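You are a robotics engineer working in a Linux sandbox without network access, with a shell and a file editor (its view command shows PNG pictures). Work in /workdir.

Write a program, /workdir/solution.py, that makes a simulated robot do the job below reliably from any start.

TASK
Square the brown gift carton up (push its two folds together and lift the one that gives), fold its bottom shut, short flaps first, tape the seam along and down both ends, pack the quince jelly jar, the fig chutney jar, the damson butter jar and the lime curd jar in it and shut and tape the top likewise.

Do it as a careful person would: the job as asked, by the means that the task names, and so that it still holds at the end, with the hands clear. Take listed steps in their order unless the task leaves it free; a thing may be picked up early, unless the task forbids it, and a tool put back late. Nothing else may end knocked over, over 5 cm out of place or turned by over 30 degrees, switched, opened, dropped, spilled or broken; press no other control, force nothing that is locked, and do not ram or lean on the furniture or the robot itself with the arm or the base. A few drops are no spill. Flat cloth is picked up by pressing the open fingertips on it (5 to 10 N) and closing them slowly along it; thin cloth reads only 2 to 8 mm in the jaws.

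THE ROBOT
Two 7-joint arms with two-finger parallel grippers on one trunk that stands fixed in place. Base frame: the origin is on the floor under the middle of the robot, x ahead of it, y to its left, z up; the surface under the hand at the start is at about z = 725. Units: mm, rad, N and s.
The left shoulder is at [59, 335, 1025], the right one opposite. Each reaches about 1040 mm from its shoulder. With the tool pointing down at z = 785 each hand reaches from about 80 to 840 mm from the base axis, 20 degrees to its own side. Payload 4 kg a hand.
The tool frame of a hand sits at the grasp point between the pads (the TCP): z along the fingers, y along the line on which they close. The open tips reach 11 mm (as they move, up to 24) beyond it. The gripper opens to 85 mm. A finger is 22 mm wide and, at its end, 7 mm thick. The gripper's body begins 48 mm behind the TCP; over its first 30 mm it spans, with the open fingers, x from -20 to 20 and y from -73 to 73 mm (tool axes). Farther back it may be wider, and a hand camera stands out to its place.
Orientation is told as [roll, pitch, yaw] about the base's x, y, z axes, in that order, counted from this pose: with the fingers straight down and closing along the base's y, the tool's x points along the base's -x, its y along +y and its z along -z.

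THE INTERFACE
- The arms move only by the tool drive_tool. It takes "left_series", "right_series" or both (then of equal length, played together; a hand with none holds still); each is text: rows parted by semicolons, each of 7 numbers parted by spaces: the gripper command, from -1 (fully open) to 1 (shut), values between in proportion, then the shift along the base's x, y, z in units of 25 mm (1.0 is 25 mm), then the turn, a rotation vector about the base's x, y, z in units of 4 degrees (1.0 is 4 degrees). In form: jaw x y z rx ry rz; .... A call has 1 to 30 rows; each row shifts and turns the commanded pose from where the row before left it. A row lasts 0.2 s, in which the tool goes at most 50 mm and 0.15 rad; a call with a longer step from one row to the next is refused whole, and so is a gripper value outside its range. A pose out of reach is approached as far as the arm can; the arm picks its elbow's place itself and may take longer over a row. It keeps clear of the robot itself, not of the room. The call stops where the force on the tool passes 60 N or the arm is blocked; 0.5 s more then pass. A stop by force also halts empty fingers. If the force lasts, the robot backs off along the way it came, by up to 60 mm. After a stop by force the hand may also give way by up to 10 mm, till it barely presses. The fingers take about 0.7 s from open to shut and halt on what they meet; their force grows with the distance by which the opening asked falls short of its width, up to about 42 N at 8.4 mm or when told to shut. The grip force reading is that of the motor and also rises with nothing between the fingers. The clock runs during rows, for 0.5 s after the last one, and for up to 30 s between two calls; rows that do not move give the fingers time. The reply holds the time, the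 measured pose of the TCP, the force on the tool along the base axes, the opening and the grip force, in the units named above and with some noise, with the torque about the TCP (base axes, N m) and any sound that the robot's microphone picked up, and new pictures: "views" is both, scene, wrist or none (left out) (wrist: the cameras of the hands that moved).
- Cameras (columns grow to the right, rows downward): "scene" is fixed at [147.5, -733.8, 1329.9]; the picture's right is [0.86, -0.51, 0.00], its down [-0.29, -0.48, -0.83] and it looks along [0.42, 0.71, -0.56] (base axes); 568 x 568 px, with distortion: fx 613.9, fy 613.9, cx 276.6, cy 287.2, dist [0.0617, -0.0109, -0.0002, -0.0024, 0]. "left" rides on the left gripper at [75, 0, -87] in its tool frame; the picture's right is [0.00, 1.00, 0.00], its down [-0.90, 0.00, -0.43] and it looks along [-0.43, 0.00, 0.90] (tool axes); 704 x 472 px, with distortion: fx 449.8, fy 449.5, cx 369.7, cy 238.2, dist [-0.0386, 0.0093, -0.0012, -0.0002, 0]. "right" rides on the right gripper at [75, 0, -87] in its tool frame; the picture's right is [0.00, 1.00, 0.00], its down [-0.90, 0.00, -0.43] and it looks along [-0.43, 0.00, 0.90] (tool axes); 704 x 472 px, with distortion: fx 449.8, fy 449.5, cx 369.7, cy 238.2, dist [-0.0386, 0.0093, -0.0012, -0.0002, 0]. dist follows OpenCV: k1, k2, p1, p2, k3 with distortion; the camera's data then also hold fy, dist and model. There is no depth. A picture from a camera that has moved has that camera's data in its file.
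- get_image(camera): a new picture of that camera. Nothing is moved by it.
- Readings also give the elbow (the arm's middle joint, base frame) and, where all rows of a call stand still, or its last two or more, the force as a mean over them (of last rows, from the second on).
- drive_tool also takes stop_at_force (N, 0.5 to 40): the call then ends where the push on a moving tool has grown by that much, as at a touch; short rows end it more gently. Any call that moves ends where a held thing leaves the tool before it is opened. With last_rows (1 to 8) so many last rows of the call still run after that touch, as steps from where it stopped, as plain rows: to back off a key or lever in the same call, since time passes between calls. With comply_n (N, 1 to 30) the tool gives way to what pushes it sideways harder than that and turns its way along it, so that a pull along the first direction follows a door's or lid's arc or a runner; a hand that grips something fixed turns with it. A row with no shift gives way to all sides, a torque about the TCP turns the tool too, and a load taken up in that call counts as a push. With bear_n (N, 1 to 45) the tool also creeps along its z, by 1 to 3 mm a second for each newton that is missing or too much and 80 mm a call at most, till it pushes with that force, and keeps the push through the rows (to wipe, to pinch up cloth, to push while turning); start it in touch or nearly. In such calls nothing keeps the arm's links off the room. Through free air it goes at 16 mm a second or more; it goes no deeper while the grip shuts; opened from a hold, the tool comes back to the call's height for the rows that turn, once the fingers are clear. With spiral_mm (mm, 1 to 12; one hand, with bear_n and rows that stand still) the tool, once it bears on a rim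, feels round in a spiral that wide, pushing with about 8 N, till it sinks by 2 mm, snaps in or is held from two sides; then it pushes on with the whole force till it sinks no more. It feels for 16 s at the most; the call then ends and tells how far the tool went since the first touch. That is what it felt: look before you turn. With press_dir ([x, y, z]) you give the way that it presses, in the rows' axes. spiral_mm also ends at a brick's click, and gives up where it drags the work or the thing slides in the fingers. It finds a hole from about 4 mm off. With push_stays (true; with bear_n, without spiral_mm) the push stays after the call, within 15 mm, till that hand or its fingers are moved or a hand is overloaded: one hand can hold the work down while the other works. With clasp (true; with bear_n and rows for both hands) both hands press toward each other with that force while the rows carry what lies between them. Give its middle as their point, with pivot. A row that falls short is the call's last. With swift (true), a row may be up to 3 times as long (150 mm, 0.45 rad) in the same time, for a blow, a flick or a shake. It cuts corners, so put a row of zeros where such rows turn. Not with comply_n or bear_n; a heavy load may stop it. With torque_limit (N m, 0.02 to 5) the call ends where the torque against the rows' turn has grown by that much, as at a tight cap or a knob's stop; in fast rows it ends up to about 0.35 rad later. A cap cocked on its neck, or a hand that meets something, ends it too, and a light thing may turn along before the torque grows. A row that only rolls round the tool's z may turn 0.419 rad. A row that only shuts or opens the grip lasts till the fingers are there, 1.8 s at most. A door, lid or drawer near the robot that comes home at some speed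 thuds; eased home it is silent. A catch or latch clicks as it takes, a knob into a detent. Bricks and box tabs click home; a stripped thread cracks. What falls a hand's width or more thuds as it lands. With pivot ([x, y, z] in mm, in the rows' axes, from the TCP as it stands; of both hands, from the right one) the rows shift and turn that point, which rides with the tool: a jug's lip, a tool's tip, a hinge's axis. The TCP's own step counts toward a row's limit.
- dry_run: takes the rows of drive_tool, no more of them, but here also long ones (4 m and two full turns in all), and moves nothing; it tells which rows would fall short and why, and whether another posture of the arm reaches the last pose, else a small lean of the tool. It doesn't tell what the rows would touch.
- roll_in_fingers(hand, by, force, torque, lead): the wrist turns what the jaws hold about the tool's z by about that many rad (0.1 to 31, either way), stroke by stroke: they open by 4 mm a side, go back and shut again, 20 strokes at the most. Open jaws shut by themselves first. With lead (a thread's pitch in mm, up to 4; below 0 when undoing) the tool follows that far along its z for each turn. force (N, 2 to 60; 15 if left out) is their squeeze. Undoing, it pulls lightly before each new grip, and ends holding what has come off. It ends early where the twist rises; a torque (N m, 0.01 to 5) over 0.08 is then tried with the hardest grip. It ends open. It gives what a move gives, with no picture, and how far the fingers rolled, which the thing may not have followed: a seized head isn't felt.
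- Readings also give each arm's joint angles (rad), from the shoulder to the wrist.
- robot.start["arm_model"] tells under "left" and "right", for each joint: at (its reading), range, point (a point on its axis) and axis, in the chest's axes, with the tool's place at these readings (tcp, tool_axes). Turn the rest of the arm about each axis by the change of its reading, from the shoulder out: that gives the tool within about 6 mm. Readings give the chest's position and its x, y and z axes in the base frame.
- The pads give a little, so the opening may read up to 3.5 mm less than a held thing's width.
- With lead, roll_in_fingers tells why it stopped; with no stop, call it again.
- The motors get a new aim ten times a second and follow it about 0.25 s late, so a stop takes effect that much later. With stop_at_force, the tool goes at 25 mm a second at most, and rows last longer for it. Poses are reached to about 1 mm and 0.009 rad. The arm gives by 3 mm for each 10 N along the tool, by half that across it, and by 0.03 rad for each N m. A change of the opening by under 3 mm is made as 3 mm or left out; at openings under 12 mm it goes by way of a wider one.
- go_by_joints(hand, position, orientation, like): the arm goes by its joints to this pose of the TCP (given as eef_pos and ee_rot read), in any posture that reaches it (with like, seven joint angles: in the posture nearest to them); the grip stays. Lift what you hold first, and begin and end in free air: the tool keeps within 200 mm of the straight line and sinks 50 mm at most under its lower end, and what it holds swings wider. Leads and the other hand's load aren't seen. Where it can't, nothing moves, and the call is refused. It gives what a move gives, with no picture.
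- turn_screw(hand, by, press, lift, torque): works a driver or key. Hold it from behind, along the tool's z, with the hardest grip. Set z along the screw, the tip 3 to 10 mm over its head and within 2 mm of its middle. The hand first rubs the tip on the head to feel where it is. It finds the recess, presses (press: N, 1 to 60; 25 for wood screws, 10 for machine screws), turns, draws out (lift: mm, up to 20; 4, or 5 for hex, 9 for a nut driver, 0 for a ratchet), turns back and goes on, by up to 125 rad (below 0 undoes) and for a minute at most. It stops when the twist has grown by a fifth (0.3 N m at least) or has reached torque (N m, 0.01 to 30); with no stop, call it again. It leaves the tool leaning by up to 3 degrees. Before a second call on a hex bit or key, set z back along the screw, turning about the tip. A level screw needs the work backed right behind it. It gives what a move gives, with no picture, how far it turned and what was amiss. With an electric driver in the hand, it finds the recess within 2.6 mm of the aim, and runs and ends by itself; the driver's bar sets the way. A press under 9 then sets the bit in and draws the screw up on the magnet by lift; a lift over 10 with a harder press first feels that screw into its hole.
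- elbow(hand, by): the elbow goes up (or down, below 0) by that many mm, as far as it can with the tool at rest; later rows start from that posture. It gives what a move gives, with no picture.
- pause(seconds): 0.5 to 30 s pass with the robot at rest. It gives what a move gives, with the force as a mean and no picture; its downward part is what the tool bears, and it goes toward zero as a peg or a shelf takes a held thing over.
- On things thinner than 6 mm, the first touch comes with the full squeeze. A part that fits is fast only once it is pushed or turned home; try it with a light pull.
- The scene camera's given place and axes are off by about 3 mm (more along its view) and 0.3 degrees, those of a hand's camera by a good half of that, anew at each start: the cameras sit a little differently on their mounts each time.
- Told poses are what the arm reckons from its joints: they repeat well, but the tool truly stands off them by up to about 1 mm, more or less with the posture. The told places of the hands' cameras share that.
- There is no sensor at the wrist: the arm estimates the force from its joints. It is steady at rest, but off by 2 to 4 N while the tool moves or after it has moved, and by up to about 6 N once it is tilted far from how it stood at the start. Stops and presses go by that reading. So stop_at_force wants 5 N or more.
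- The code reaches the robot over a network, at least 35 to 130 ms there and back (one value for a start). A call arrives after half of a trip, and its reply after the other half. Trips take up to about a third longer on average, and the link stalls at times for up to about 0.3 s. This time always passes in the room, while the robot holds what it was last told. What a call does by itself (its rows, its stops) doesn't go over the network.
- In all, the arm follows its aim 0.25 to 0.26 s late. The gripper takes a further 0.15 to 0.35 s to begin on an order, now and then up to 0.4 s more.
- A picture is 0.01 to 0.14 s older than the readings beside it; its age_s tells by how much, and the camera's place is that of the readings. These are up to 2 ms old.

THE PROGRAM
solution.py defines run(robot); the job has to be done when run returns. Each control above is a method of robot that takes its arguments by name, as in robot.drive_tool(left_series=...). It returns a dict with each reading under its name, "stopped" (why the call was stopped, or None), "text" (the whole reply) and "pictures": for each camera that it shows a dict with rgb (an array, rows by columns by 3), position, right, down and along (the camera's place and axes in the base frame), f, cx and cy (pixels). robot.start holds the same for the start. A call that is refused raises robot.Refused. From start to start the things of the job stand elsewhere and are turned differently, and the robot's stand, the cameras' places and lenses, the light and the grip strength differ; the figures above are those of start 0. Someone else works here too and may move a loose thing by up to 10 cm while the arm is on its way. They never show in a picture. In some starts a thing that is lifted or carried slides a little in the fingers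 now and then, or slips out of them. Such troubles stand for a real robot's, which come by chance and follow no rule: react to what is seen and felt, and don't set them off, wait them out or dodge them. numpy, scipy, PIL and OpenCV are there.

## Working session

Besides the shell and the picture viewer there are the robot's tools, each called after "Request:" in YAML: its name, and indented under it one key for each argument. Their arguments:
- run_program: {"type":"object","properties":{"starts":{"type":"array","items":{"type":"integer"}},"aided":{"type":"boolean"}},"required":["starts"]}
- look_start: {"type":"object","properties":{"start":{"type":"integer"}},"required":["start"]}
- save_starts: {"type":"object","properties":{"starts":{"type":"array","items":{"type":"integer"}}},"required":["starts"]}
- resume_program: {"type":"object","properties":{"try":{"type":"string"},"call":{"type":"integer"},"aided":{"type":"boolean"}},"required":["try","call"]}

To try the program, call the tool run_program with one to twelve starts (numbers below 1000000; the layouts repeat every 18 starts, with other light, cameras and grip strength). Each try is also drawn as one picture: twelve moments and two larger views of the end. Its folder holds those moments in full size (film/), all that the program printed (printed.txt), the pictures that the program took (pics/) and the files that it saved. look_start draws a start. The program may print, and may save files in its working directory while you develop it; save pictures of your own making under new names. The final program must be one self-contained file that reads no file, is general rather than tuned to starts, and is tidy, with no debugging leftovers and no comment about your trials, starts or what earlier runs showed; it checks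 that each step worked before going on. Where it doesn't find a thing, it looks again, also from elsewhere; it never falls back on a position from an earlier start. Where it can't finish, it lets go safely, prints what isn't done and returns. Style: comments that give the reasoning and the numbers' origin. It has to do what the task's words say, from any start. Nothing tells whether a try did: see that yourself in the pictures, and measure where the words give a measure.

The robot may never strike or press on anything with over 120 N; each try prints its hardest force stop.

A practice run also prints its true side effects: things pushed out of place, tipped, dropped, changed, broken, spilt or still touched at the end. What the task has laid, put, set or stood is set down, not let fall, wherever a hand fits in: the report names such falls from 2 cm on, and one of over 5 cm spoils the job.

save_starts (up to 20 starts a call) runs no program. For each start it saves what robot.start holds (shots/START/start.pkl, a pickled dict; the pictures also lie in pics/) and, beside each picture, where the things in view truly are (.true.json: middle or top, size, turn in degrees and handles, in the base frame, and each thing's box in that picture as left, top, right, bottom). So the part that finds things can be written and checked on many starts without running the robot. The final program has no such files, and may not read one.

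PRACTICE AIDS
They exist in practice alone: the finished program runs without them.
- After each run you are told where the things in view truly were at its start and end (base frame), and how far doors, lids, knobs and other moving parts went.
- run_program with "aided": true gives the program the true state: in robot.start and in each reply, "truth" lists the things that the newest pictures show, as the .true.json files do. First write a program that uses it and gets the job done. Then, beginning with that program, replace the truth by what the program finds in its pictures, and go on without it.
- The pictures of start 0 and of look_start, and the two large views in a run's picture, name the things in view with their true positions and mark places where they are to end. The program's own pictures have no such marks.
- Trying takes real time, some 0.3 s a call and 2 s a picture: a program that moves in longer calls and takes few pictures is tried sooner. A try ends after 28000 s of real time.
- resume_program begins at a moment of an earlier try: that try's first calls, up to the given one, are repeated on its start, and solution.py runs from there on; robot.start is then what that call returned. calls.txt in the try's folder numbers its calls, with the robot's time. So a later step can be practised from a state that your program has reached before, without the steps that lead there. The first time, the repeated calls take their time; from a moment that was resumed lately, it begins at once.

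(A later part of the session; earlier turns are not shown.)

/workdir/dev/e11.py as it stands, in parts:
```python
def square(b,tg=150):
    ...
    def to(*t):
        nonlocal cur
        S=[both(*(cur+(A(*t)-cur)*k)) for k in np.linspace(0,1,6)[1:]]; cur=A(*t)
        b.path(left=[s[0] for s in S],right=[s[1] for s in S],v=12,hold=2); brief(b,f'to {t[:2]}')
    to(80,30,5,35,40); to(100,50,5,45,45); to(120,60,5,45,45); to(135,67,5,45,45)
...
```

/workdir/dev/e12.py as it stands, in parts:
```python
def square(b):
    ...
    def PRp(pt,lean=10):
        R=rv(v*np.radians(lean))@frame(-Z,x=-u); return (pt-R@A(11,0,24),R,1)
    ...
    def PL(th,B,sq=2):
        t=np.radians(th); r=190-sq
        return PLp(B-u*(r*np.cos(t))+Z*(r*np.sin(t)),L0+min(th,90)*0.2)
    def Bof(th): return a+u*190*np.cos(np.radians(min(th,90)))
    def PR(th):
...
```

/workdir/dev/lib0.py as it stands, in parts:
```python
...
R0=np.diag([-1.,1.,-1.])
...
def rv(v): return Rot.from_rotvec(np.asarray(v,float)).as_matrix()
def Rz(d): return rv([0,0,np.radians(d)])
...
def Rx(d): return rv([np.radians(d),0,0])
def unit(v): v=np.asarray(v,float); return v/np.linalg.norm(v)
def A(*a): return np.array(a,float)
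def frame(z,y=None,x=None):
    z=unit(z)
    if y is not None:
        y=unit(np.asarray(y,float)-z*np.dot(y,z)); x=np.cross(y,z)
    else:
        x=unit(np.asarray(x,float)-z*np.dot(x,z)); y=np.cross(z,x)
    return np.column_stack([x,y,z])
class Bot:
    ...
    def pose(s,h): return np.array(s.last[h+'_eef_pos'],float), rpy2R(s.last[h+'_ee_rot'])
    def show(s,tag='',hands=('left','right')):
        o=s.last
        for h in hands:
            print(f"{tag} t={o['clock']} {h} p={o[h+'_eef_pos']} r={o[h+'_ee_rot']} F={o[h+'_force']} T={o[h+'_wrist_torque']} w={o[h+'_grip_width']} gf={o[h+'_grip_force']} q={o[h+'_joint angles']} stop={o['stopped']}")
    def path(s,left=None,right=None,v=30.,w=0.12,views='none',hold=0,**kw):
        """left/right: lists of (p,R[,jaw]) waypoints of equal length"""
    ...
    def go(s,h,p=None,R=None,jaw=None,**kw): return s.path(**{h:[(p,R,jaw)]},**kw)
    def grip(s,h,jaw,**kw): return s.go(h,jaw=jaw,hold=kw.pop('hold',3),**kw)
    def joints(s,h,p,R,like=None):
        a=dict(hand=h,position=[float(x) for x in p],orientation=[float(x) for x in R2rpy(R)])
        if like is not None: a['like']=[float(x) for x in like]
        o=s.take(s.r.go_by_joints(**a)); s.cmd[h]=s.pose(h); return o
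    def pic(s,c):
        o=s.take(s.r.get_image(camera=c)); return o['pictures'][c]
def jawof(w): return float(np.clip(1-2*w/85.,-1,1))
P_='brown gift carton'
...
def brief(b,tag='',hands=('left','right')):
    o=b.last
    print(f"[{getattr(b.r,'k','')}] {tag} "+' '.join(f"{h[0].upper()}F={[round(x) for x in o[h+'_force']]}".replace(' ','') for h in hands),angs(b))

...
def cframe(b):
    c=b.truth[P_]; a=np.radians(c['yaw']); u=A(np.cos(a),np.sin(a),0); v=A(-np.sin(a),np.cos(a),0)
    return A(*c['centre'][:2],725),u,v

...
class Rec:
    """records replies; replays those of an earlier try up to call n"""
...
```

View /workdir/runs/016_start17/film.png

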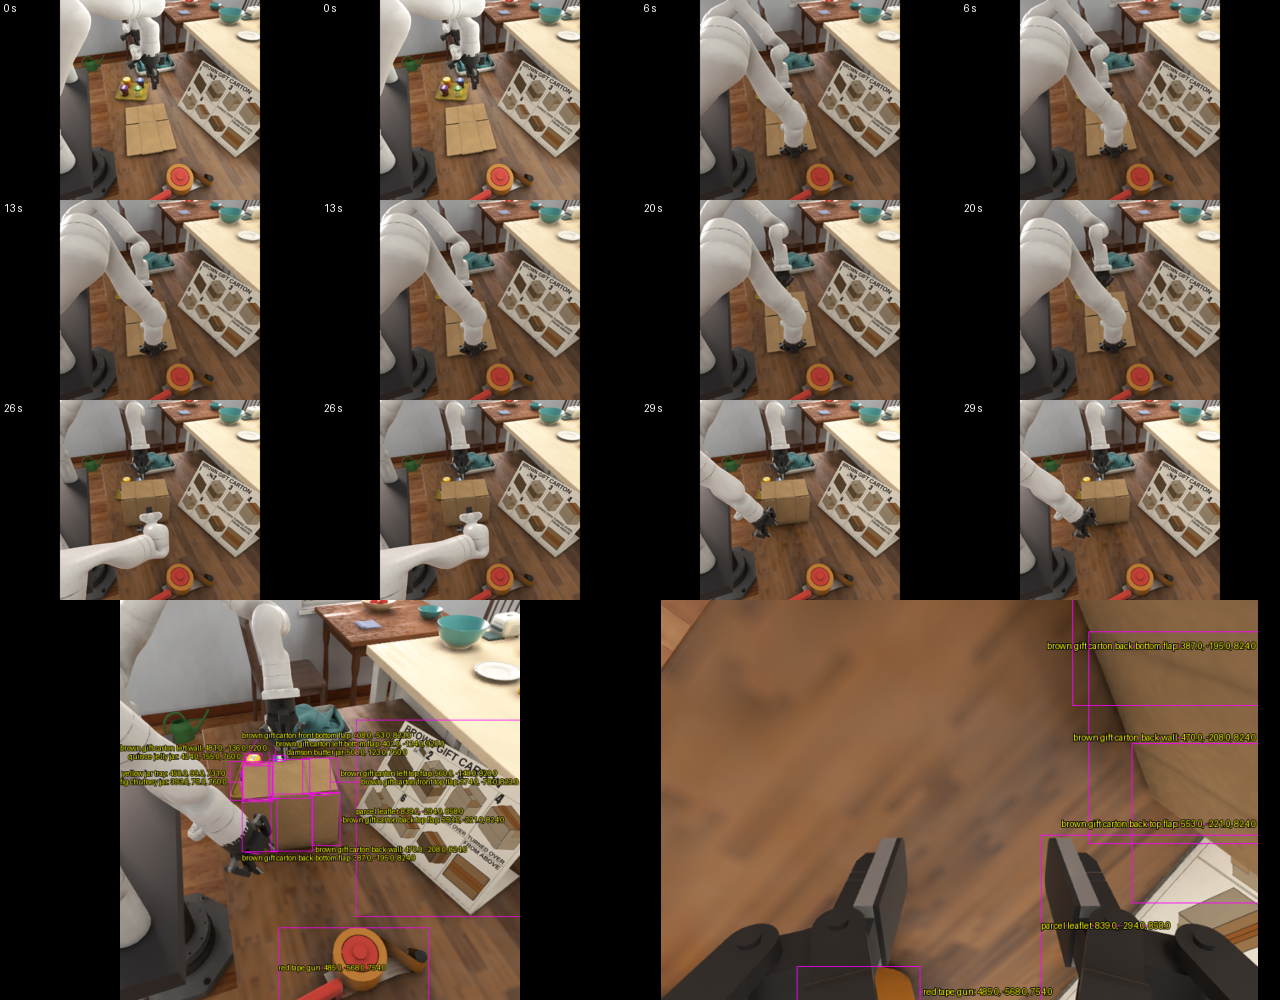

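```bash
cd /workdir/dev; cat > e13.py <<'E'
def row(b,h,t):
    p,R=b.cmd[h]; return '1 '+' '.join(f'{x:.3f}' for x in [*((t[0]-p)/25),*(np.degrees(Rot.from_matrix(t[1]@R.T).as_rotvec())/4)])
def run(robot):
    b=Bot(Rec(robot))
    b.go('right',A(480,-450,1080),R0)
    for az in (45,60):
      for x,y in((380,-100),(380,-200),(430,-100),(430,-200),(430,0)):
        z=Rz(-az)@A(1,0,0)
        for sg in (1,-1):
            R=frame(z,y=Z*sg); o=b.r.dry_run(left_series=row(b,'left',(A(x,y,865),R))); print(az,x,y,np.round(R[:,0],1),o['text'][:150].replace('\n',' | '))
    # closeness
    def tip(pt,R): return (pt-R@A(0,0,24),R,1)
    c=A(480,-200,950)
    for lean in (15,25):
        RL=Rx(-lean)@Rz(90)@R0; RR=Rx(lean)@Rz(-90)@R0
        print('cam',np.round(RL[:,0],2),np.round(RR[:,0],2))
        RL=Rx(-lean)@R0; RR=Rx(lean)@R0
        for g in (200,120,90,60,40,25):
            try: b.path(left=[tip(c+A(0,g/2,0),RL)],right=[tip(c-A(0,g/2,0),RR)],hold=2)
            except RuntimeError as e: print(e)
            print(lean,g,np.round(b.pose('left')[0]-b.cmd['left'][0]),np.round(b.pose('right')[0]-b.cmd['right'][0]),b.last['left_force'])
            if np.linalg.norm(b.pose('left')[0]-b.cmd['left'][0])>8: b.cmd={h:b.pose(h) for h in b.cmd}; break
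        b.pic('scene')
E
cat lib0.py e13.py > ../solution.py
```

```text
(no output)
```

Request:
run_program:
  starts: [17]

```text
start 17: the program ran to its end; ended at 13 s after 29 calls; force stops 0; side effects: none; picture: runs/017_start17/film.png
truly, at the start (base frame, mm): brown gift carton middle [478.0, -160.0, 727.0], turned -97.0 degrees; quince jelly jar middle [424.0, 155.0, 760.0], turned -123.0 degrees; brown gift carton inside top [436.0, -154.0, 798.0], turned -97.0 degrees; fig chutney jar middle [393.0, 75.0, 760.0], turned -114.0 degrees; damson butter jar middle [508.0, 123.0, 760.0], turned -105.0 degrees; lime curd jar middle [476.0, 42.0, 760.0], turned -96.0 degrees; yellow jar tray middle [450.0, 99.0, 731.0], turned -111.0 degrees; brown gift carton back wall middle [460.0, -298.0, 736.0], turned to 178.0 degrees (shut 90.0, open 0.0); brown gift carton left wall middle [481.0, -135.0, 733.0], turned to 2.0 degrees (shut 90.0, open 0.0); brown gift carton left top flap middle [560.0, -145.0, 733.0], turned to 0.0 degrees (shut 90.0, open 0.0); brown gift carton back top flap middle [543.0, -309.0, 736.0], turned to 0.0 degrees (shut 90.0, open 0.0); brown gift carton front top flap middle [561.0, -171.0, 727.0], turned to 0.0 degrees (shut 90.0, open 0.0); brown gift carton right wall middle [457.0, -324.0, 729.0], turned to 2.0 degrees (shut 90.0, open 0.0); brown gift carton right top flap middle [536.0, -334.0, 729.0], turned to -0.0 degrees (shut 90.0, open 0.0); brown gift carton left bottom flap middle [402.0, -124.0, 733.0], turned to 0.0 degrees (shut 90.0, open 0.0); brown gift carton back bottom flap middle [377.0, -288.0, 736.0], turned to 0.0 degrees (shut 90.0, open 0.0)
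truly, at the end (base frame, mm): brown gift carton middle [478.0, -160.0, 727.0], turned -97.0 degrees; quince jelly jar middle [424.0, 155.0, 760.0], turned -123.0 degrees; brown gift carton inside top [436.0, -154.0, 798.0], turned -97.0 degrees; fig chutney jar middle [393.0, 75.0, 760.0], turned -114.0 degrees; damson butter jar middle [508.0, 123.0, 760.0], turned -105.0 degrees; lime curd jar middle [476.0, 42.0, 760.0], turned -96.0 degrees; brown gift carton back wall middle [460.0, -298.0, 736.0], turned to 178.0 degrees (shut 90.0, open 0.0); brown gift carton left wall middle [481.0, -135.0, 733.0], turned to 2.0 degrees (shut 90.0, open 0.0); brown gift carton right wall middle [457.0, -324.0, 729.0], turned to 2.0 degrees (shut 90.0, open 0.0); brown gift carton back top flap middle [543.0, -309.0, 736.0], turned to 0.0 degrees (shut 90.0, open 0.0); brown gift carton left bottom flap middle [402.0, -124.0, 733.0], turned to 0.0 degrees (shut 90.0, open 0.0); brown gift carton right top flap middle [536.0, -334.0, 729.0], turned to -0.0 degrees (shut 90.0, open 0.0); brown gift carton left top flap middle [560.0, -145.0, 733.0], turned to 0.0 degrees (shut 90.0, open 0.0); brown gift carton back bottom flap middle [377.0, -288.0, 736.0], turned to 0.0 degrees (shut 90.0, open 0.0); brown gift carton front bottom flap middle [395.0, -149.0, 727.0], turned to 0.0 degrees (shut 90.0, open 0.0); brown gift carton right bottom flap middle [377.0, -313.0, 729.0], turned to -0.0 degrees (shut 90.0, open 0.0)
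truly, parts that move: brown gift carton back wall turns from 90 (shut) to 0 (open) degrees: 178 at the start, 178 to 178 on the way, 178 at the end; brown gift carton left wall turns from 90 (shut) to 0 (open) degrees: 2 at the start, 2 to 2 on the way, 2 at the end; brown gift carton left top flap turns from 90 (shut) to 0 (open) degrees: 0 at the start, 0 to 0 on the way, 0 at the end; brown gift carton back top flap turns from 90 (shut) to 0 (open) degrees: 0 at the start, 0 to 0 on the way, 0 at the end; brown gift carton front top flap turns from 90 (shut) to 0 (open) degrees: 0 at the start, 0 to 0 on the way, 0 at the end; brown gift carton right wall turns from 90 (shut) to 0 (open) degrees: 2 at the start, 2 to 2 on the way, 2 at the end; brown gift carton right top flap turns from 90 (shut) to 0 (open) degrees: -0 at the start, -0 to -0 on the way, -0 at the end; brown gift carton left bottom flap turns from 90 (shut) to 0 (open) degrees: 0 at the start, 0 to 0 on the way, 0 at the end
45 380 -100 [ 0.7  0.7 -0. ] every row is in reach
45 380 -100 [-0.7 -0.7  0. ] left hand would fall short: row 1 (row 1: joint 4 at its end (1 is at the shoulder); short by 93.0 mm and 0.524 rad; another posture of the arm reache
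45 380 -200 [ 0.7  0.7 -0. ] every row is in reach
45 380 -200 [-0.7 -0.7  0. ] every row is in reach
45 430 -100 [ 0.7  0.7 -0. ] every row is in reach
45 430 -100 [-0.7 -0.7  0. ] every row is in reach
45 430 -200 [ 0.7  0.7 -0. ] every row is in reach
45 430 -200 [-0.7 -0.7  0. ] every row is in reach
45 430 0 [ 0.7  0.7 -0. ] left hand would fall short: row 1 (row 1: joint 4, 6 at its end (1 is at the shoulder); short by 66.0 mm and 0.838 rad; another posture of the arm rea
45 430 0 [-0.7 -0.7  0. ] left hand would fall short: row 1 (row 1: joint 4, 7 at its end (1 is at the shoulder); short by 58.0 mm and 0.489 rad; another posture of the arm rea
60 380 -100 [ 0.9  0.5 -0. ] left hand would fall short: row 1 (row 1: joint 4, 6 at its end (1 is at the shoulder); short by 91.0 mm and 0.838 rad; another posture of the arm rea
60 380 -100 [-0.9 -0.5  0. ] every row is in reach
60 380 -200 [ 0.9  0.5 -0. ] every row is in reach
60 380 -200 [-0.9 -0.5  0. ] every row is in reach
60 430 -100 [ 0.9  0.5 -0. ] every row is in reach
60 430 -100 [-0.9 -0.5  0. ] every row is in reach
60 430 -200 [ 0.9  0.5 -0. ] every row is in reach
60 430 -200 [-0.9 -0.5  0. ] every row is in reach
60 430 0 [ 0.9  0.5 -0. ] left hand would fall short: row 1 (row 1: joint 4 at its end (1 is at the shoulder); short by 91.0 mm and 1.222 rad; another posture of the arm reache
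60 430 0 [-0.9 -0.5  0. ] every row is in reach
cam [-0.   -0.97  0.26] [-0.    0.97  0.26]
15 200 [ 0. -0.  0.] [ 1.  0. -0.] [0.5, 1.1, 0.2]
15 120 [ 0. -0.  0.] [ 1.  0. -0.] [0.8, 1.2, -0.1]
15 90 [ 0. -0. -0.] [ 0.  0. -1.] [2.2, 0.7, 0.0]
15 60 [ 2.  5. -0.] [ 2. -6. -1.] [-1.2, 11.5, 0.4]
15 40 [ 5. 12. -0.] [  5. -14.  -2.] [-2.0, 27.7, 0.6]
cam [-0.   -0.91  0.42] [-0.    0.91  0.42]
25 200 [ -5. -12.   1.] [-4. 14.  2.] [0.8, 0.0, -0.2]
```

```bash
cd /workdir; ls runs/017_start17/pics; python3 - <<'E'
import cv2,numpy as np
a=cv2.imread('runs/017_start17/pics/'+sorted(__import__('os').listdir('runs/017_start17/pics'))[-1].replace('.json','.png'))
b=cv2.imread('shots/17/pics/000_scene.png') 
import glob
L=[cv2.resize(a[0:300,150:450],None,fx=2.4,fy=2.4,interpolation=cv2.INTER_CUBIC)]
for s in (3,):
    im=cv2.imread(f'shots/{s}/pics/000_scene.png'); L.append(cv2.resize(im,(720,720)))
cv2.imwrite('tmp/a.png',np.hstack(L))
E
```

```text
000_left.json
000_left.png
000_right.json
000_right.png
000_scene.json
000_scene.png
028_scene.json
028_scene.png
030_scene.json
030_scene.png
```

View /workdir/tmp/a.png

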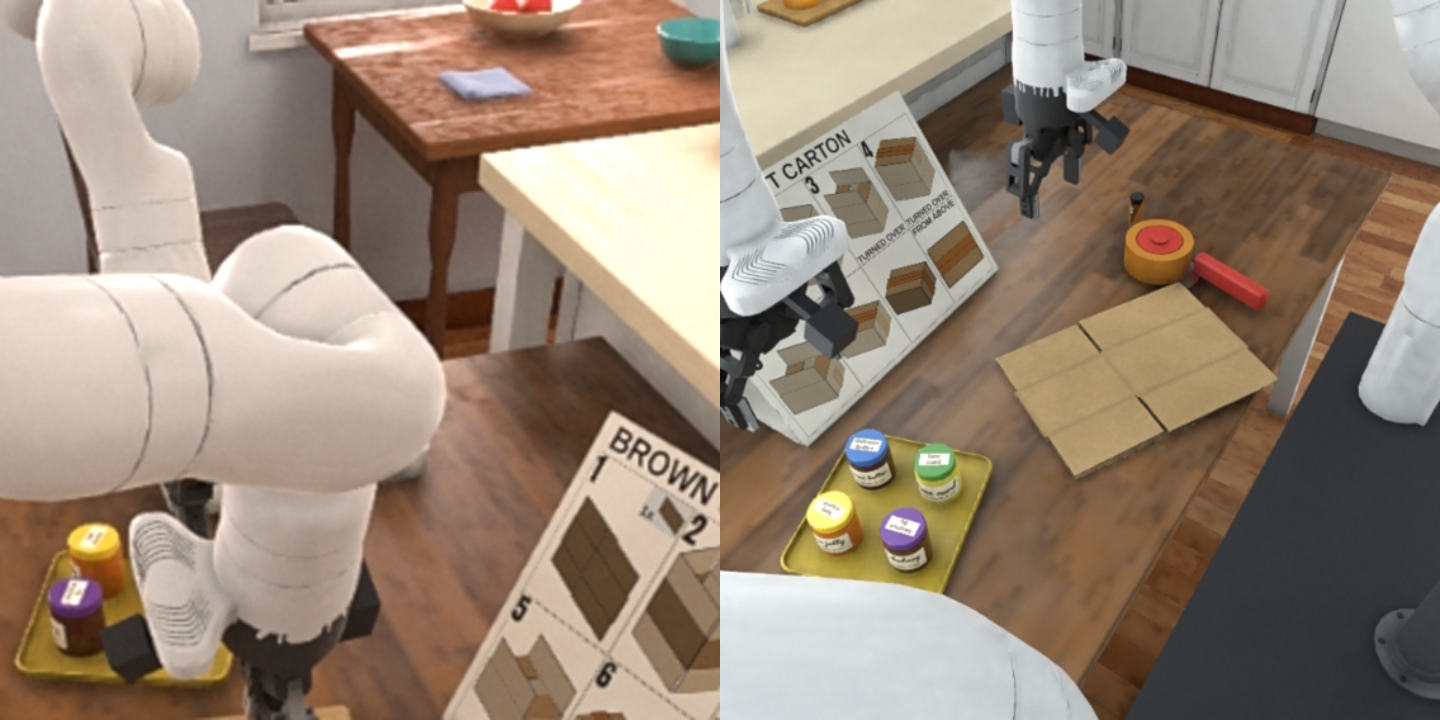

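```bash
cd /workdir/dev; python3 - <<'E'
s=open('e12.py').read()
s=s[:s.index("    def Bof(th)")]+'''    def Bof(th): return a+u*(190-60*(1-np.cos(np.radians(min(th,90)))))
    def PR(th):
        lean=L0+max(0,th-25)*0.65; pt=Bof(th)+u*138; pt[2]=zr+max(4.5,1+22*np.sin(np.radians(lean)))
        return PRp(pt,lean)
    for t0,t1 in((10,30),(30,60),(60,90)):
        T=np.arange(t0+5,t1+1,5)
        b.path(left=[PL(t,Bof(t)) for t in T],right=[PR(t) for t in T],v=20,hold=2); brief(b,f'th{t1}')
    b.go('right',b.cmd['right'][0]+u*70+Z*90); b.go('right',A(480,-450,1050),R0)
    b.path(left=[PL(t,Bof(90)) for t in (80,70,60,50,40)],v=20); b.go('left',b.cmd['left'][0]-u*30+Z*120,views='scene'); brief(b,'relaxed')
    return a,u,v
def T(b,n): return b.truth[P_+' '+n]
def dump(b,e):
    for n in('left','right','front','back'):
        t=T(b,f'{n} {e} flap'); print('   ',n,t['pivot'],t['axis'],t['centre'],t['now'])
def stand(b):
    t=T(b,'left bottom flap'); H=A(*t['pivot']); v=unit((H-A(*t['centre']))*A(1,1,0)); u=np.cross(v,Z); print(H,v)
    z=Rz(-50)@v; R=frame(z,x=-v)
    p=H-v*45+u*15+Z*1.75
    b.joints('left',p-z*70+Z*80,R); b.show('pre',['left'])
    b.go('left',p-z*70,R,jawof(50))
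    b.go('left',p,v=15,views='scene'); brief(b,'at')
    b.grip('left',1); brief(b,'pinch'); b.show('pinch',['left'])
    G0=np.column_stack([Z,-u,-v]); Rr=G0.T@R; pr=G0.T@(p-H)
    hinge=A(560,-200,725+163)
    b.go('left',p+Z*80); brief(b,'lift')
    b.go('left',hinge+pr+Z*40,Rr,views='scene',hold=2); brief(b,'turned'); b.show('',['left'])
    b.go('left',hinge+pr,Rr,v=8,views='scene',hold=2); brief(b,'down'); dump(b,'bottom')
def run(robot):
    b=Bot(Rec(robot)); a,u,v=square(b); stand(b)
'''
open('e14.py','w').write(s)
E
cat lib0.py e14.py > ../solution.py
```

```text
(no output)
```

Request:
run_program:
  starts: [17]
  aided: true

```text
start 17: the program ran to its end; ended at 59 s after 28 calls; force stops 0; side effects: none; picture: runs/018_start17/film.png
truly, at the start (base frame, mm): brown gift carton middle [478.0, -160.0, 727.0], turned -97.0 degrees; quince jelly jar middle [424.0, 155.0, 760.0], turned -123.0 degrees; brown gift carton inside top [436.0, -154.0, 798.0], turned -97.0 degrees; fig chutney jar middle [393.0, 75.0, 760.0], turned -114.0 degrees; damson butter jar middle [508.0, 123.0, 760.0], turned -105.0 degrees; lime curd jar middle [476.0, 42.0, 760.0], turned -96.0 degrees; yellow jar tray middle [450.0, 99.0, 731.0], turned -111.0 degrees; brown gift carton back wall middle [460.0, -298.0, 736.0], turned to 178.0 degrees (shut 90.0, open 0.0); brown gift carton left wall middle [481.0, -135.0, 733.0], turned to 2.0 degrees (shut 90.0, open 0.0); brown gift carton left top flap middle [560.0, -145.0, 733.0], turned to 0.0 degrees (shut 90.0, open 0.0); brown gift carton back top flap middle [543.0, -309.0, 736.0], turned to 0.0 degrees (shut 90.0, open 0.0); brown gift carton front top flap middle [561.0, -171.0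, 727.0], turned to 0.0 degrees (shut 90.0, open 0.0); brown gift carton right wall middle [457.0, -324.0, 729.0], turned to 2.0 degrees (shut 90.0, open 0.0); brown gift carton right top flap middle [536.0, -334.0, 729.0], turned to -0.0 degrees (shut 90.0, open 0.0); brown gift carton left bottom flap middle [402.0, -124.0, 733.0], turned to 0.0 degrees (shut 90.0, open 0.0); brown gift carton back bottom flap middle [377.0, -288.0, 736.0], turned to 0.0 degrees (shut 90.0, open 0.0)
truly, at the end (base frame, mm): brown gift carton middle [499.0, -268.0, 727.0], turned -91.0 degrees; quince jelly jar middle [424.0, 155.0, 760.0], turned -123.0 degrees; brown gift carton inside top [457.0, -267.0, 799.0], turned -91.0 degrees; fig chutney jar middle [393.0, 75.0, 760.0], turned -114.0 degrees; damson butter jar middle [508.0, 123.0, 760.0], turned -105.0 degrees; lime curd jar middle [476.0, 42.0, 760.0], turned -96.0 degrees; brown gift carton left top flap middle [580.0, -228.0, 774.0], turned to 0.2 degrees (shut 90.0, open 0.0); brown gift carton left wall middle [500.0, -227.0, 774.0], turned to 38.9 degrees (shut 90.0, open 0.0); brown gift carton back top flap middle [580.0, -379.0, 818.0], turned to 0.1 degrees (shut 90.0, open 0.0); brown gift carton back wall middle [496.0, -377.0, 819.0], turned to 141.1 degrees (shut 90.0, open 0.0); brown gift carton left bottom flap middle [420.0, -225.0, 774.0], turned to 1.0 degrees (shut 90.0, open 0.0); brown gift carton front top flap middle [583.0, -270.0, 727.0], turned to -0.0 degrees (shut 90.0, open 0.0); brown gift carton back bottom flap middle [413.0, -375.0, 818.0], turned to 0.1 degrees (shut 90.0, open 0.0); brown gift carton right top flap middle [575.0, -420.0, 772.0], turned to 0.9 degrees (shut 90.0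, open 0.0); brown gift carton front bottom flap middle [415.0, -266.0, 727.0], turned to 0.0 degrees (shut 90.0, open 0.0); brown gift carton right wall middle [496.0, -419.0, 771.0], turned to 38.9 degrees (shut 90.0, open 0.0)
truly, parts that move: brown gift carton back wall turns from 90 (shut) to 0 (open) degrees: 178 at the start, 82.9 to 178 on the way, 141.1 at the end; brown gift carton left wall turns from 90 (shut) to 0 (open) degrees: 2 at the start, 2 to 97.1 on the way, 38.9 at the end; brown gift carton left top flap turns from 90 (shut) to 0 (open) degrees: 0 at the start, 0 to 0.2 on the way, 0.2 at the end; brown gift carton back top flap turns from 90 (shut) to 0 (open) degrees: 0 at the start, 0 to 0.1 on the way, 0.1 at the end; brown gift carton front top flap turns from 90 (shut) to 0 (open) degrees: 0 at the start, 0 to 0 on the way, -0 at the end; brown gift carton right wall turns from 90 (shut) to 0 (open) degrees: 2 at the start, 2 to 97.1 on the way, 38.9 at the end; brown gift carton right top flap turns from 90 (shut) to 0 (open) degrees: -0 at the start, -0 to 0.9 on the way, 0.9 at the end; brown gift carton left bottom flap turns from 90 (shut) to 0 (open) degrees: 0 at the start, 0 to 1 on the way, 1 at the end
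7] yaw=-98 tilt=0 LW=2 BW=178 
[7] lift LF=[2,4,-1] RF=[1,-3,0] c=[478, -160, 738] yaw=-98 tilt=4 LW=2 BW=178 
[8] more6 LF=[2,8,0] RF=[0,-6,0] c=[479, -160, 738] yaw=-98 tilt=4 LW=2 BW=178 
[9] more8 LF=[2,11,0] RF=[0,-8,0] c=[479, -159, 738] yaw=-98 tilt=4 LW=2 BW=178 
[10] more10 LF=[2,14,1] RF=[0,-11,1] c=[479, -159, 737] yaw=-98 tilt=3 LW=2 BW=178 
[11] more12 LF=[1,14,0] RF=[0,-14,1] c=[479, -159, 737] yaw=-98 tilt=3 LW=2 BW=178 
[12] more14 LF=[3,18,2] RF=[-1,-17,1] c=[480, -158, 737] yaw=-98 tilt=3 LW=2 BW=178 
[13] more16 LF=[3,21,1] RF=[-2,-19,1] c=[480, -158, 736] yaw=-98 tilt=3 LW=2 BW=178 
[14] more18 LF=[2,23,1] RF=[-2,-22,1] c=[481, -158, 734] yaw=-98 tilt=4 LW=5 BW=175 
[15] th30 LF=[3,10,0] RF=[0,-8,1] c=[478, -164, 789] yaw=-98 tilt=20 LW=7 BW=173 
[16] th60 LF=[0,2,1] RF=[0,-3,2] c=[477, -175, 810] yaw=-98 tilt=60 LW=64 BW=116 
[17] th90 LF=[2,2,3] RF=[-2,-1,2] c=[475, -193, 823] yaw=81 tilt=91 LW=97 BW=83 
[21] relaxed LF=[0,0,0] RF=[1,1,0] c=[463, -229, 727] yaw=-93 tilt=0 LW=43 BW=137 
[ 421. -181.  778.] [ 0.99837133 -0.05704979  0.        ]
pre t=46.9 left p=[332.8, -137.0, 859.6] r=[-1.569, 0.003, 0.641] F=[2.5, -1.9, -1.7] T=[0.01, 0.23, -0.8] w=0.0 gf=19.8 q=[1.578, 1.408, 0.436, 2.402, -0.546, -1.906, 0.869] stop=None
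   # left hand out of reach, approached as far as the arm can: row 3 (row 3: the arm would meet the robot's body; short by 17.0 mm and 0.0 rad)
[24] at LF=[1,0,-1] RF=[2,0,0] c=[499, -268, 727] yaw=-91 tilt=0 LW=39 BW=141 
[25] pinch LF=[1,0,-1] RF=[2,0,0] c=[499, -268, 727] yaw=-91 tilt=0 LW=39 BW=141 
pinch t=51.8 left p=[376.2, -193.7, 796.3] r=[-1.572, -0.002, 0.646] F=[0.7, -0.4, -1.0] T=[0.05, 0.35, -0.6] w=0.0 gf=20.7 q=[1.656, 1.56, 0.595, 2.101, -0.581, -1.62, 0.806] stop=None
[26] lift LF=[2,-2,-2] RF=[2,0,0] c=[499, -268, 727] yaw=-91 tilt=0 LW=39 BW=141 
[27] turned LF=[1,0,-1] RF=[1,0,1] c=[499, -268, 727] yaw=-91 tilt=0 LW=39 BW=141 
 t=57.1 left p=[561.5, -214.4, 990.2] r=[-0.002, 0.876, 1.572] F=[0.8, 0.4, -0.8] T=[-0.06, 0.29, -0.39] w=0.0 gf=20.8 q=[0.787, 0.827, 0.487, 1.213, 1.798, -1.107, -1.445] stop=None
[28] down LF=[2,0,0] RF=[1,0,1] c=[499, -268, 727] yaw=-91 tilt=0 LW=39 BW=141 
    left [455.0, -226.0, 774.0] [-0.02, -0.78, 0.63] [420.0, -225.0, 774.0] 1.0
    right [451.0, -418.0, 771.0] [0.02, 0.78, -0.63] [416.0, -417.0, 771.0] 0.8
    front [451.0, -267.0, 727.0] [0.02, 1.0, 0.0] [415.0, -266.0, 727.0] 0.0
    back [448.0, -376.0, 819.0] [-0.02, -1.0, 0.0] [413.0, -375.0, 818.0] 0.1
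```

```bash
cd /workdir/dev; python3 - <<'E'
s=open('e14.py').read()
a=s.index("    b.go('right',b.cmd['right'][0]+u*70+Z*90)"); e=s.index("    return a,u,v")
s=s[:a]+'''    B=Bof(90); top=B+u*85+v*15; top[2]=zr+197
    Rp=rv(v*np.radians(15))@frame(-Z,y=u); Rp=Rp if Rp[0,0]<0 else Rp@np.diag([-1,-1,1.])
    b.path(right=[(b.cmd['right'][0]+u*70+Z*90,None),(top+u*130+Z*70,Rp),(top-Rp[:,2]*24+Z*30,Rp)]); brief(b,'over')
    b.go('right',top-Rp[:,2]*24-Z*10,stop_at_force=6); brief(b,'press'); print(b.pose('right')[0]+Rp[:,2]*24-top)
    b.go('left',b.cmd['left'][0]-u*60+Z*20,views='scene'); brief(b,'left off')
'''+s[e:]
s=s.replace("""    G0=np.column""","""    b.go('right',b.cmd['right'][0]+Z*60+u*30); brief(b,'right off'); b.go('right',A(480,-480,1050),R0,views='scene'); brief(b,'right off')
    G0=np.column""").replace("p-z*70+Z*80","p-z*70+Z*30").replace("Rec(robot)","Rec(robot,'018_start17',17)")
open('e15.py','w').write(s)
E
cat lib0.py e15.py > ../solution.py
```

```text
(no output)
```

Request:
resume_program:
  try: "018_start17"
  call: 17
  aided: true

```text
start 17: the program ran to its end; ended at 59 s after 12 calls; force stops 0; side effects: none; picture: runs/019_start17/film.png
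truly, at the start (base frame, mm): brown gift carton middle [478.0, -160.0, 727.0], turned -97.0 degrees; quince jelly jar middle [424.0, 155.0, 760.0], turned -123.0 degrees; brown gift carton inside top [436.0, -154.0, 798.0], turned -97.0 degrees; fig chutney jar middle [393.0, 75.0, 760.0], turned -114.0 degrees; damson butter jar middle [508.0, 123.0, 760.0], turned -105.0 degrees; lime curd jar middle [476.0, 42.0, 760.0], turned -96.0 degrees; yellow jar tray middle [450.0, 99.0, 731.0], turned -111.0 degrees; brown gift carton back wall middle [460.0, -298.0, 736.0], turned to 178.0 degrees (shut 90.0, open 0.0); brown gift carton left wall middle [481.0, -135.0, 733.0], turned to 2.0 degrees (shut 90.0, open 0.0); brown gift carton left top flap middle [560.0, -145.0, 733.0], turned to 0.0 degrees (shut 90.0, open 0.0); brown gift carton back top flap middle [543.0, -309.0, 736.0], turned to 0.0 degrees (shut 90.0, open 0.0); brown gift carton front top flap middle [561.0, -171.0, 727.0], turned to 0.0 degrees (shut 90.0, open 0.0); brown gift carton right wall middle [457.0, -324.0, 729.0], turned to 2.0 degrees (shut 90.0, open 0.0); brown gift carton right top flap middle [536.0, -334.0, 729.0], turned to -0.0 degrees (shut 90.0, open 0.0); brown gift carton left bottom flap middle [402.0, -124.0, 733.0], turned to 0.0 degrees (shut 90.0, open 0.0); brown gift carton back bottom flap middle [377.0, -288.0, 736.0], turned to 0.0 degrees (shut 90.0, open 0.0)
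truly, at the end (base frame, mm): brown gift carton middle [461.0, -192.0, 727.0], turned -74.0 degrees; quince jelly jar middle [424.0, 155.0, 760.0], turned -123.0 degrees; brown gift carton inside top [421.0, -204.0, 798.0], turned -74.0 degrees; fig chutney jar middle [393.0, 75.0, 760.0], turned -114.0 degrees; damson butter jar middle [508.0, 123.0, 760.0], turned -105.0 degrees; lime curd jar middle [476.0, 42.0, 760.0], turned -96.0 degrees; brown gift carton back top flap middle [570.0, -264.0, 829.0], turned to -0.0 degrees (shut 90.0, open 0.0); brown gift carton back wall middle [489.0, -287.0, 829.0], turned to 135.5 degrees (shut 90.0, open 0.0); brown gift carton left top flap middle [525.0, -125.0, 779.0], turned to 0.1 degrees (shut 90.0, open 0.0); brown gift carton right top flap middle [579.0, -309.0, 777.0], turned to 1.2 degrees (shut 90.0, open 0.0); brown gift carton left wall middle [448.0, -147.0, 779.0], turned to 44.5 degrees (shut 90.0, open 0.0); brown gift carton right wall middle [502.0, -332.0, 777.0], turned to 44.5 degrees (shut 90.0, open 0.0); brown gift carton back bottom flap middle [409.0, -311.0, 828.0], turned to 0.6 degrees (shut 90.0, open 0.0); brown gift carton front top flap middle [542.0, -168.0, 727.0], turned to 0.0 degrees (shut 90.0, open 0.0); brown gift carton left bottom flap middle [371.0, -170.0, 779.0], turned to 0.7 degrees (shut 90.0, open 0.0); brown gift carton right bottom flap middle [426.0, -354.0, 777.0], turned to 1.0 degrees (shut 90.0, open 0.0)
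truly, parts that move: brown gift carton back wall turns from 90 (shut) to 0 (open) degrees: 178 at the start, 82.9 to 178 on the way, 135.5 at the end; brown gift carton left wall turns from 90 (shut) to 0 (open) degrees: 2 at the start, 2 to 97.1 on the way, 44.5 at the end; brown gift carton left top flap turns from 90 (shut) to 0 (open) degrees: 0 at the start, 0 to 0.1 on the way, 0.1 at the end; brown gift carton back top flap turns from 90 (shut) to 0 (open) degrees: 0 at the start, 0 to 0 on the way, -0 at the end; brown gift carton front top flap turns from 90 (shut) to 0 (open) degrees: 0 at the start, 0 to 0 on the way, 0 at the end; brown gift carton right wall turns from 90 (shut) to 0 (open) degrees: 2 at the start, 2 to 97.1 on the way, 44.5 at the end; brown gift carton right top flap turns from 90 (shut) to 0 (open) degrees: -0 at the start, -0 to 1.2 on the way, 1.2 at the end; brown gift carton left bottom flap turns from 90 (shut) to 0 (open) degrees: 0 at the start, 0 to 0.7 on the way, 0.7 at the end
[17] th90 LF=[2,2,3] RF=[-2,-1,2] c=[475, -193, 823] yaw=81 tilt=91 LW=97 BW=83 
[18] over LF=[0,2,0] RF=[1,1,0] c=[463, -232, 808] yaw=-78 tilt=57 LW=57 BW=123 t:0,1,-0,-0 
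[19] press LF=[0,2,0] RF=[1,2,2] c=[463, -232, 807] yaw=-78 tilt=57 LW=57 BW=123 t:0,1,-0,-0 
[ -0.2068605   -0.10106532 -10.37846534]
[20] left off LF=[1,-1,0] RF=[1,2,1] c=[463, -232, 807] yaw=-78 tilt=57 LW=57 BW=123 t:0,1,-0,-0 
[ 423. -260.  889.] [0.98058068 0.19611614 0.        ]
pre t=44.0 left p=[327.0, -240.6, 920.7] r=[-1.566, 0.002, 0.897] F=[2.9, -0.5, -2.0] T=[-0.07, 0.26, -0.9] w=0.0 gf=21.3 q=[1.41, 1.052, -0.124, 2.049, -0.792, -1.613, 1.674] stop=None
[23] at LF=[1,-2,-1] RF=[1,1,1] c=[461, -192, 727] yaw=-74 tilt=0 LW=44 BW=136 t:0,1,-0,-0 
[24] pinch LF=[1,-2,-1] RF=[1,2,1] c=[461, -192, 727] yaw=-74 tilt=0 LW=44 BW=136 t:0,1,-0,-0 
pinch t=49.0 left p=[382.1, -283.2, 890.9] r=[-1.578, -0.002, 0.89] F=[0.9, -1.5, -1.1] T=[-0.06, 0.34, -0.53] w=0.0 gf=21.5 q=[1.335, 1.145, -0.056, 1.859, -0.679, -1.503, 1.7] stop=None
[25] right off LF=[1,-2,-1] RF=[0,1,1] c=[461, -192, 727] yaw=-74 tilt=0 LW=44 BW=136 t:0,1,-0,-0 
[26] right off LF=[1,-2,-1] RF=[2,2,0] c=[461, -192, 727] yaw=-74 tilt=0 LW=44 BW=136 t:0,1,-0,-0 
[27] lift LF=[1,-1,-2] RF=[1,2,1] c=[461, -192, 727] yaw=-74 tilt=0 LW=44 BW=136 t:0,1,-0,-0 
[28] turned LF=[1,0,0] RF=[1,1,1] c=[461, -192, 727] yaw=-74 tilt=0 LW=44 BW=136 t:0,1,0,-0 
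 t=57.0 left p=[562.9, -214.2, 973.6] r=[-0.007, 0.872, 1.567] F=[1.1, 0.4, -0.5] T=[-0.08, 0.33, -0.44] w=0.0 gf=21.0 q=[0.246, 0.915, -0.649, 1.201, -0.36, 0.651, 1.262] stop=None
[29] down LF=[2,0,0] RF=[1,0,1] c=[461, -192, 727] yaw=-74 tilt=0 LW=44 BW=136 t:0,1,0,-0 
    left [406.0, -160.0, 779.0] [0.2, -0.68, 0.7] [371.0, -170.0, 779.0] 0.7
    right [460.0, -345.0, 776.0] [-0.2, 0.68, -0.7] [426.0, -354.0, 777.0] 1.0
    front [415.0, -205.0, 727.0] [-0.28, 0.96, 0.0] [381.0, -216.0, 727.0] 0.0
    back [443.0, -301.0, 829.0] [0.28, -0.96, 0.0] [409.0, -311.0, 828.0] 0.6
```

View /workdir/runs/019_start17/film.png

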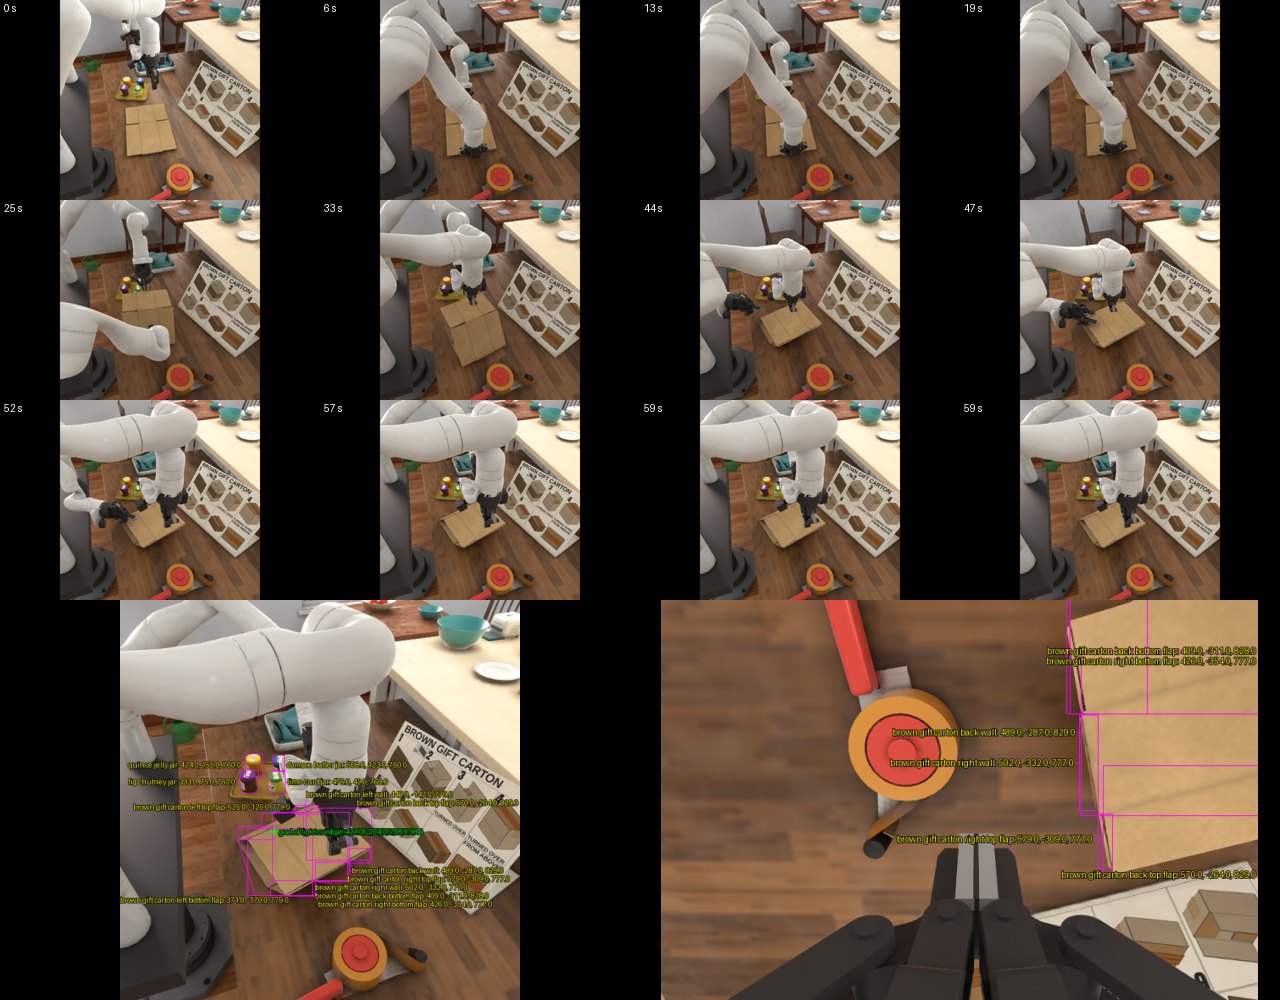

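```bash
cd /workdir; ls runs
```

```text
002_start1
003_start3
004_start17
005_start17
006_start17
007_start17
008_start17
009_start17
010_start17
011_start15
012_start15
013_start17
014_start17
015_start17
016_start17
017_start17
018_start17
019_start17
```

```bash
cd /workdir/dev; cat > e16.py <<'E'
def T(b,n): return b.truth[P_+' '+n]
def dump(b,e):
    for n in('left','right','front','back'):
        t=T(b,f'{n} {e} flap'); print('   ',n,t['pivot'],t['axis'],t['centre'],t['now'])
def square(b,TG=125):
    O,u,v=cframe(b)
    def PLp(pt,lean=10):
        R=rv(v*np.radians(-lean))@frame(-Z,x=u); return (pt-R@A(11,0,24),R,1)
    def PRp(pt,lean=10):
        R=rv(v*np.radians(lean))@frame(-Z,x=-u); return (pt-R@A(11,0,24),R,1)
    def edge(h,x=11): p,R=b.pose(h); return p+R@A(x,0,24)
    a=O+u*-95; c=O+u*235; L0=6
    b.path(left=[PLp(a-u*6+Z*100,L0),PLp(a-u*6+Z*8,L0)],right=[PRp(c+u*6+Z*100,L0),PRp(c+u*6+Z*8,L0)]); brief(b,'down')
    b.path(left=[PLp(a-u*6+Z*0.5,L0)],right=[PRp(c+u*6+Z*0.5,L0)],v=3,hold=2); brief(b,'touch')
    zl,zr=edge('left',-11)[2],edge('right',-11)[2]
    a[2]=zl+3.5; c[2]=zr+5.4; da=np.zeros(3); dc=np.zeros(3)
    for k in range(3):
        b.path(left=[PLp(a-u*3+da,L0)],right=[PRp(c+u*3+dc,L0)],hold=1)
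        ea,ec=a[2]-edge('left')[2],c[2]-edge('right')[2]
        if max(abs(ea),abs(ec))<0.4: break
        da[2]+=0.7*ea; dc[2]+=0.7*ec
    s=6
    b.path(left=[PLp(a+u*s+da,L0)],right=[PRp(c-u*s+dc,L0)],v=2,hold=2); brief(b,'push')
    b.path(left=[PLp(a+u*s+Z*20,L0)],right=[PRp(c-u*s,L0)],v=3,hold=2); brief(b,'lift')
    for s in (12,16,20):
        b.path(left=[PLp(a+u*s+Z*(20+(s-12)*3),L0)],right=[PRp(c-u*s+Z*(s-12)*2,L0)],v=3,hold=2); brief(b,f'more{s}')
    B0=O+u*95
    def both(th,psi,lift,ll,lr,sq):
        B=B0+Z*lift; e=lambda d:u*np.cos(np.radians(d))+Z*np.sin(np.radians(d))
        pa=B+190*e(psi+180-th)+u*sq; pc=B+140*e(psi)-u*sq
        pa[2]=max(pa[2],zl+1.5+22*np.sin(np.radians(ll)))
        return PLp(pa,ll),PRp(pc,lr)
    cur=None
    def to(*t):
        nonlocal cur
        S=[both(*t)] if cur is None else [both(*(cur+(A(*t)-cur)*k)) for k in np.linspace(0,1,5)[1:]]; cur=A(*t)
        b.path(left=[s[0] for s in S],right=[s[1] for s in S],v=8,hold=1); brief(b,f'to {t[:2]}')
    to(40,21,4,12,12,9); to(60,33,4,18,18,2); to(90,53,4,25,25,-2); to(110,66,4,35,35,-2); to(TG,78,4,40,40,-2)
    to(100,75,4,32,32,-2); to(80,72,4,28,22,-2); to(60,58,4,25,15,-2); to(45,45,4,25,15,-8)
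    b.path(left=[(b.cmd['left'][0]-u*25+Z*20,None),(b.cmd['left'][0]-u*30+Z*220,None)],right=[(b.cmd['right'][0]+u*20+Z*30,None),(b.cmd['right'][0]+u*60+Z*200,None)],views='scene'); brief(b,'free')
    b.go('right',A(480,-480,1050),R0,views='scene')
def stand(b):
    t=T(b,'back bottom flap'); H=A(*t['pivot']); v=unit((H-A(*t['centre']))*A(1,1,0)); u=np.cross(v,Z); print(H,v)
    z=Rz(-45)@v; R=frame(z,x=-v)
    p=H-v*45+u*10+Z*1.75
    b.joints('left',p-z*70+Z*60,R); b.show('pre',['left'])
    b.go('left',p-z*70,R,jawof(60))
    b.go('left',p,v=15,views='scene'); brief(b,'at')
    b.grip('left',1); brief(b,'pinch'); b.show('pinch',['left'])
    G0=np.column_stack([Z,-u,-v]); Rr=G0.T@R; pr=G0.T@(p-H)
    hinge=A(500,-160,725+167)
    b.go('left',p+Z*90); brief(b,'lift')
    b.go('left',hinge+A(30,-70,0)+pr+Z*50,Rr); brief(b,'up')
    Rr=Rz(90)@Rr; pr=Rz(90)@pr
    b.go('left',hinge+pr+Z*30,Rr,views='scene',hold=2); brief(b,'turned'); b.show('',['left'])
    b.go('left',hinge+pr,Rr,v=8,views='scene',hold=2); brief(b,'down'); dump(b,'bottom')
def run(robot):
    b=Bot(Rec(robot)); square(b); stand(b)
E
cat lib0.py e16.py > ../solution.py
```

```text
(no output)
```

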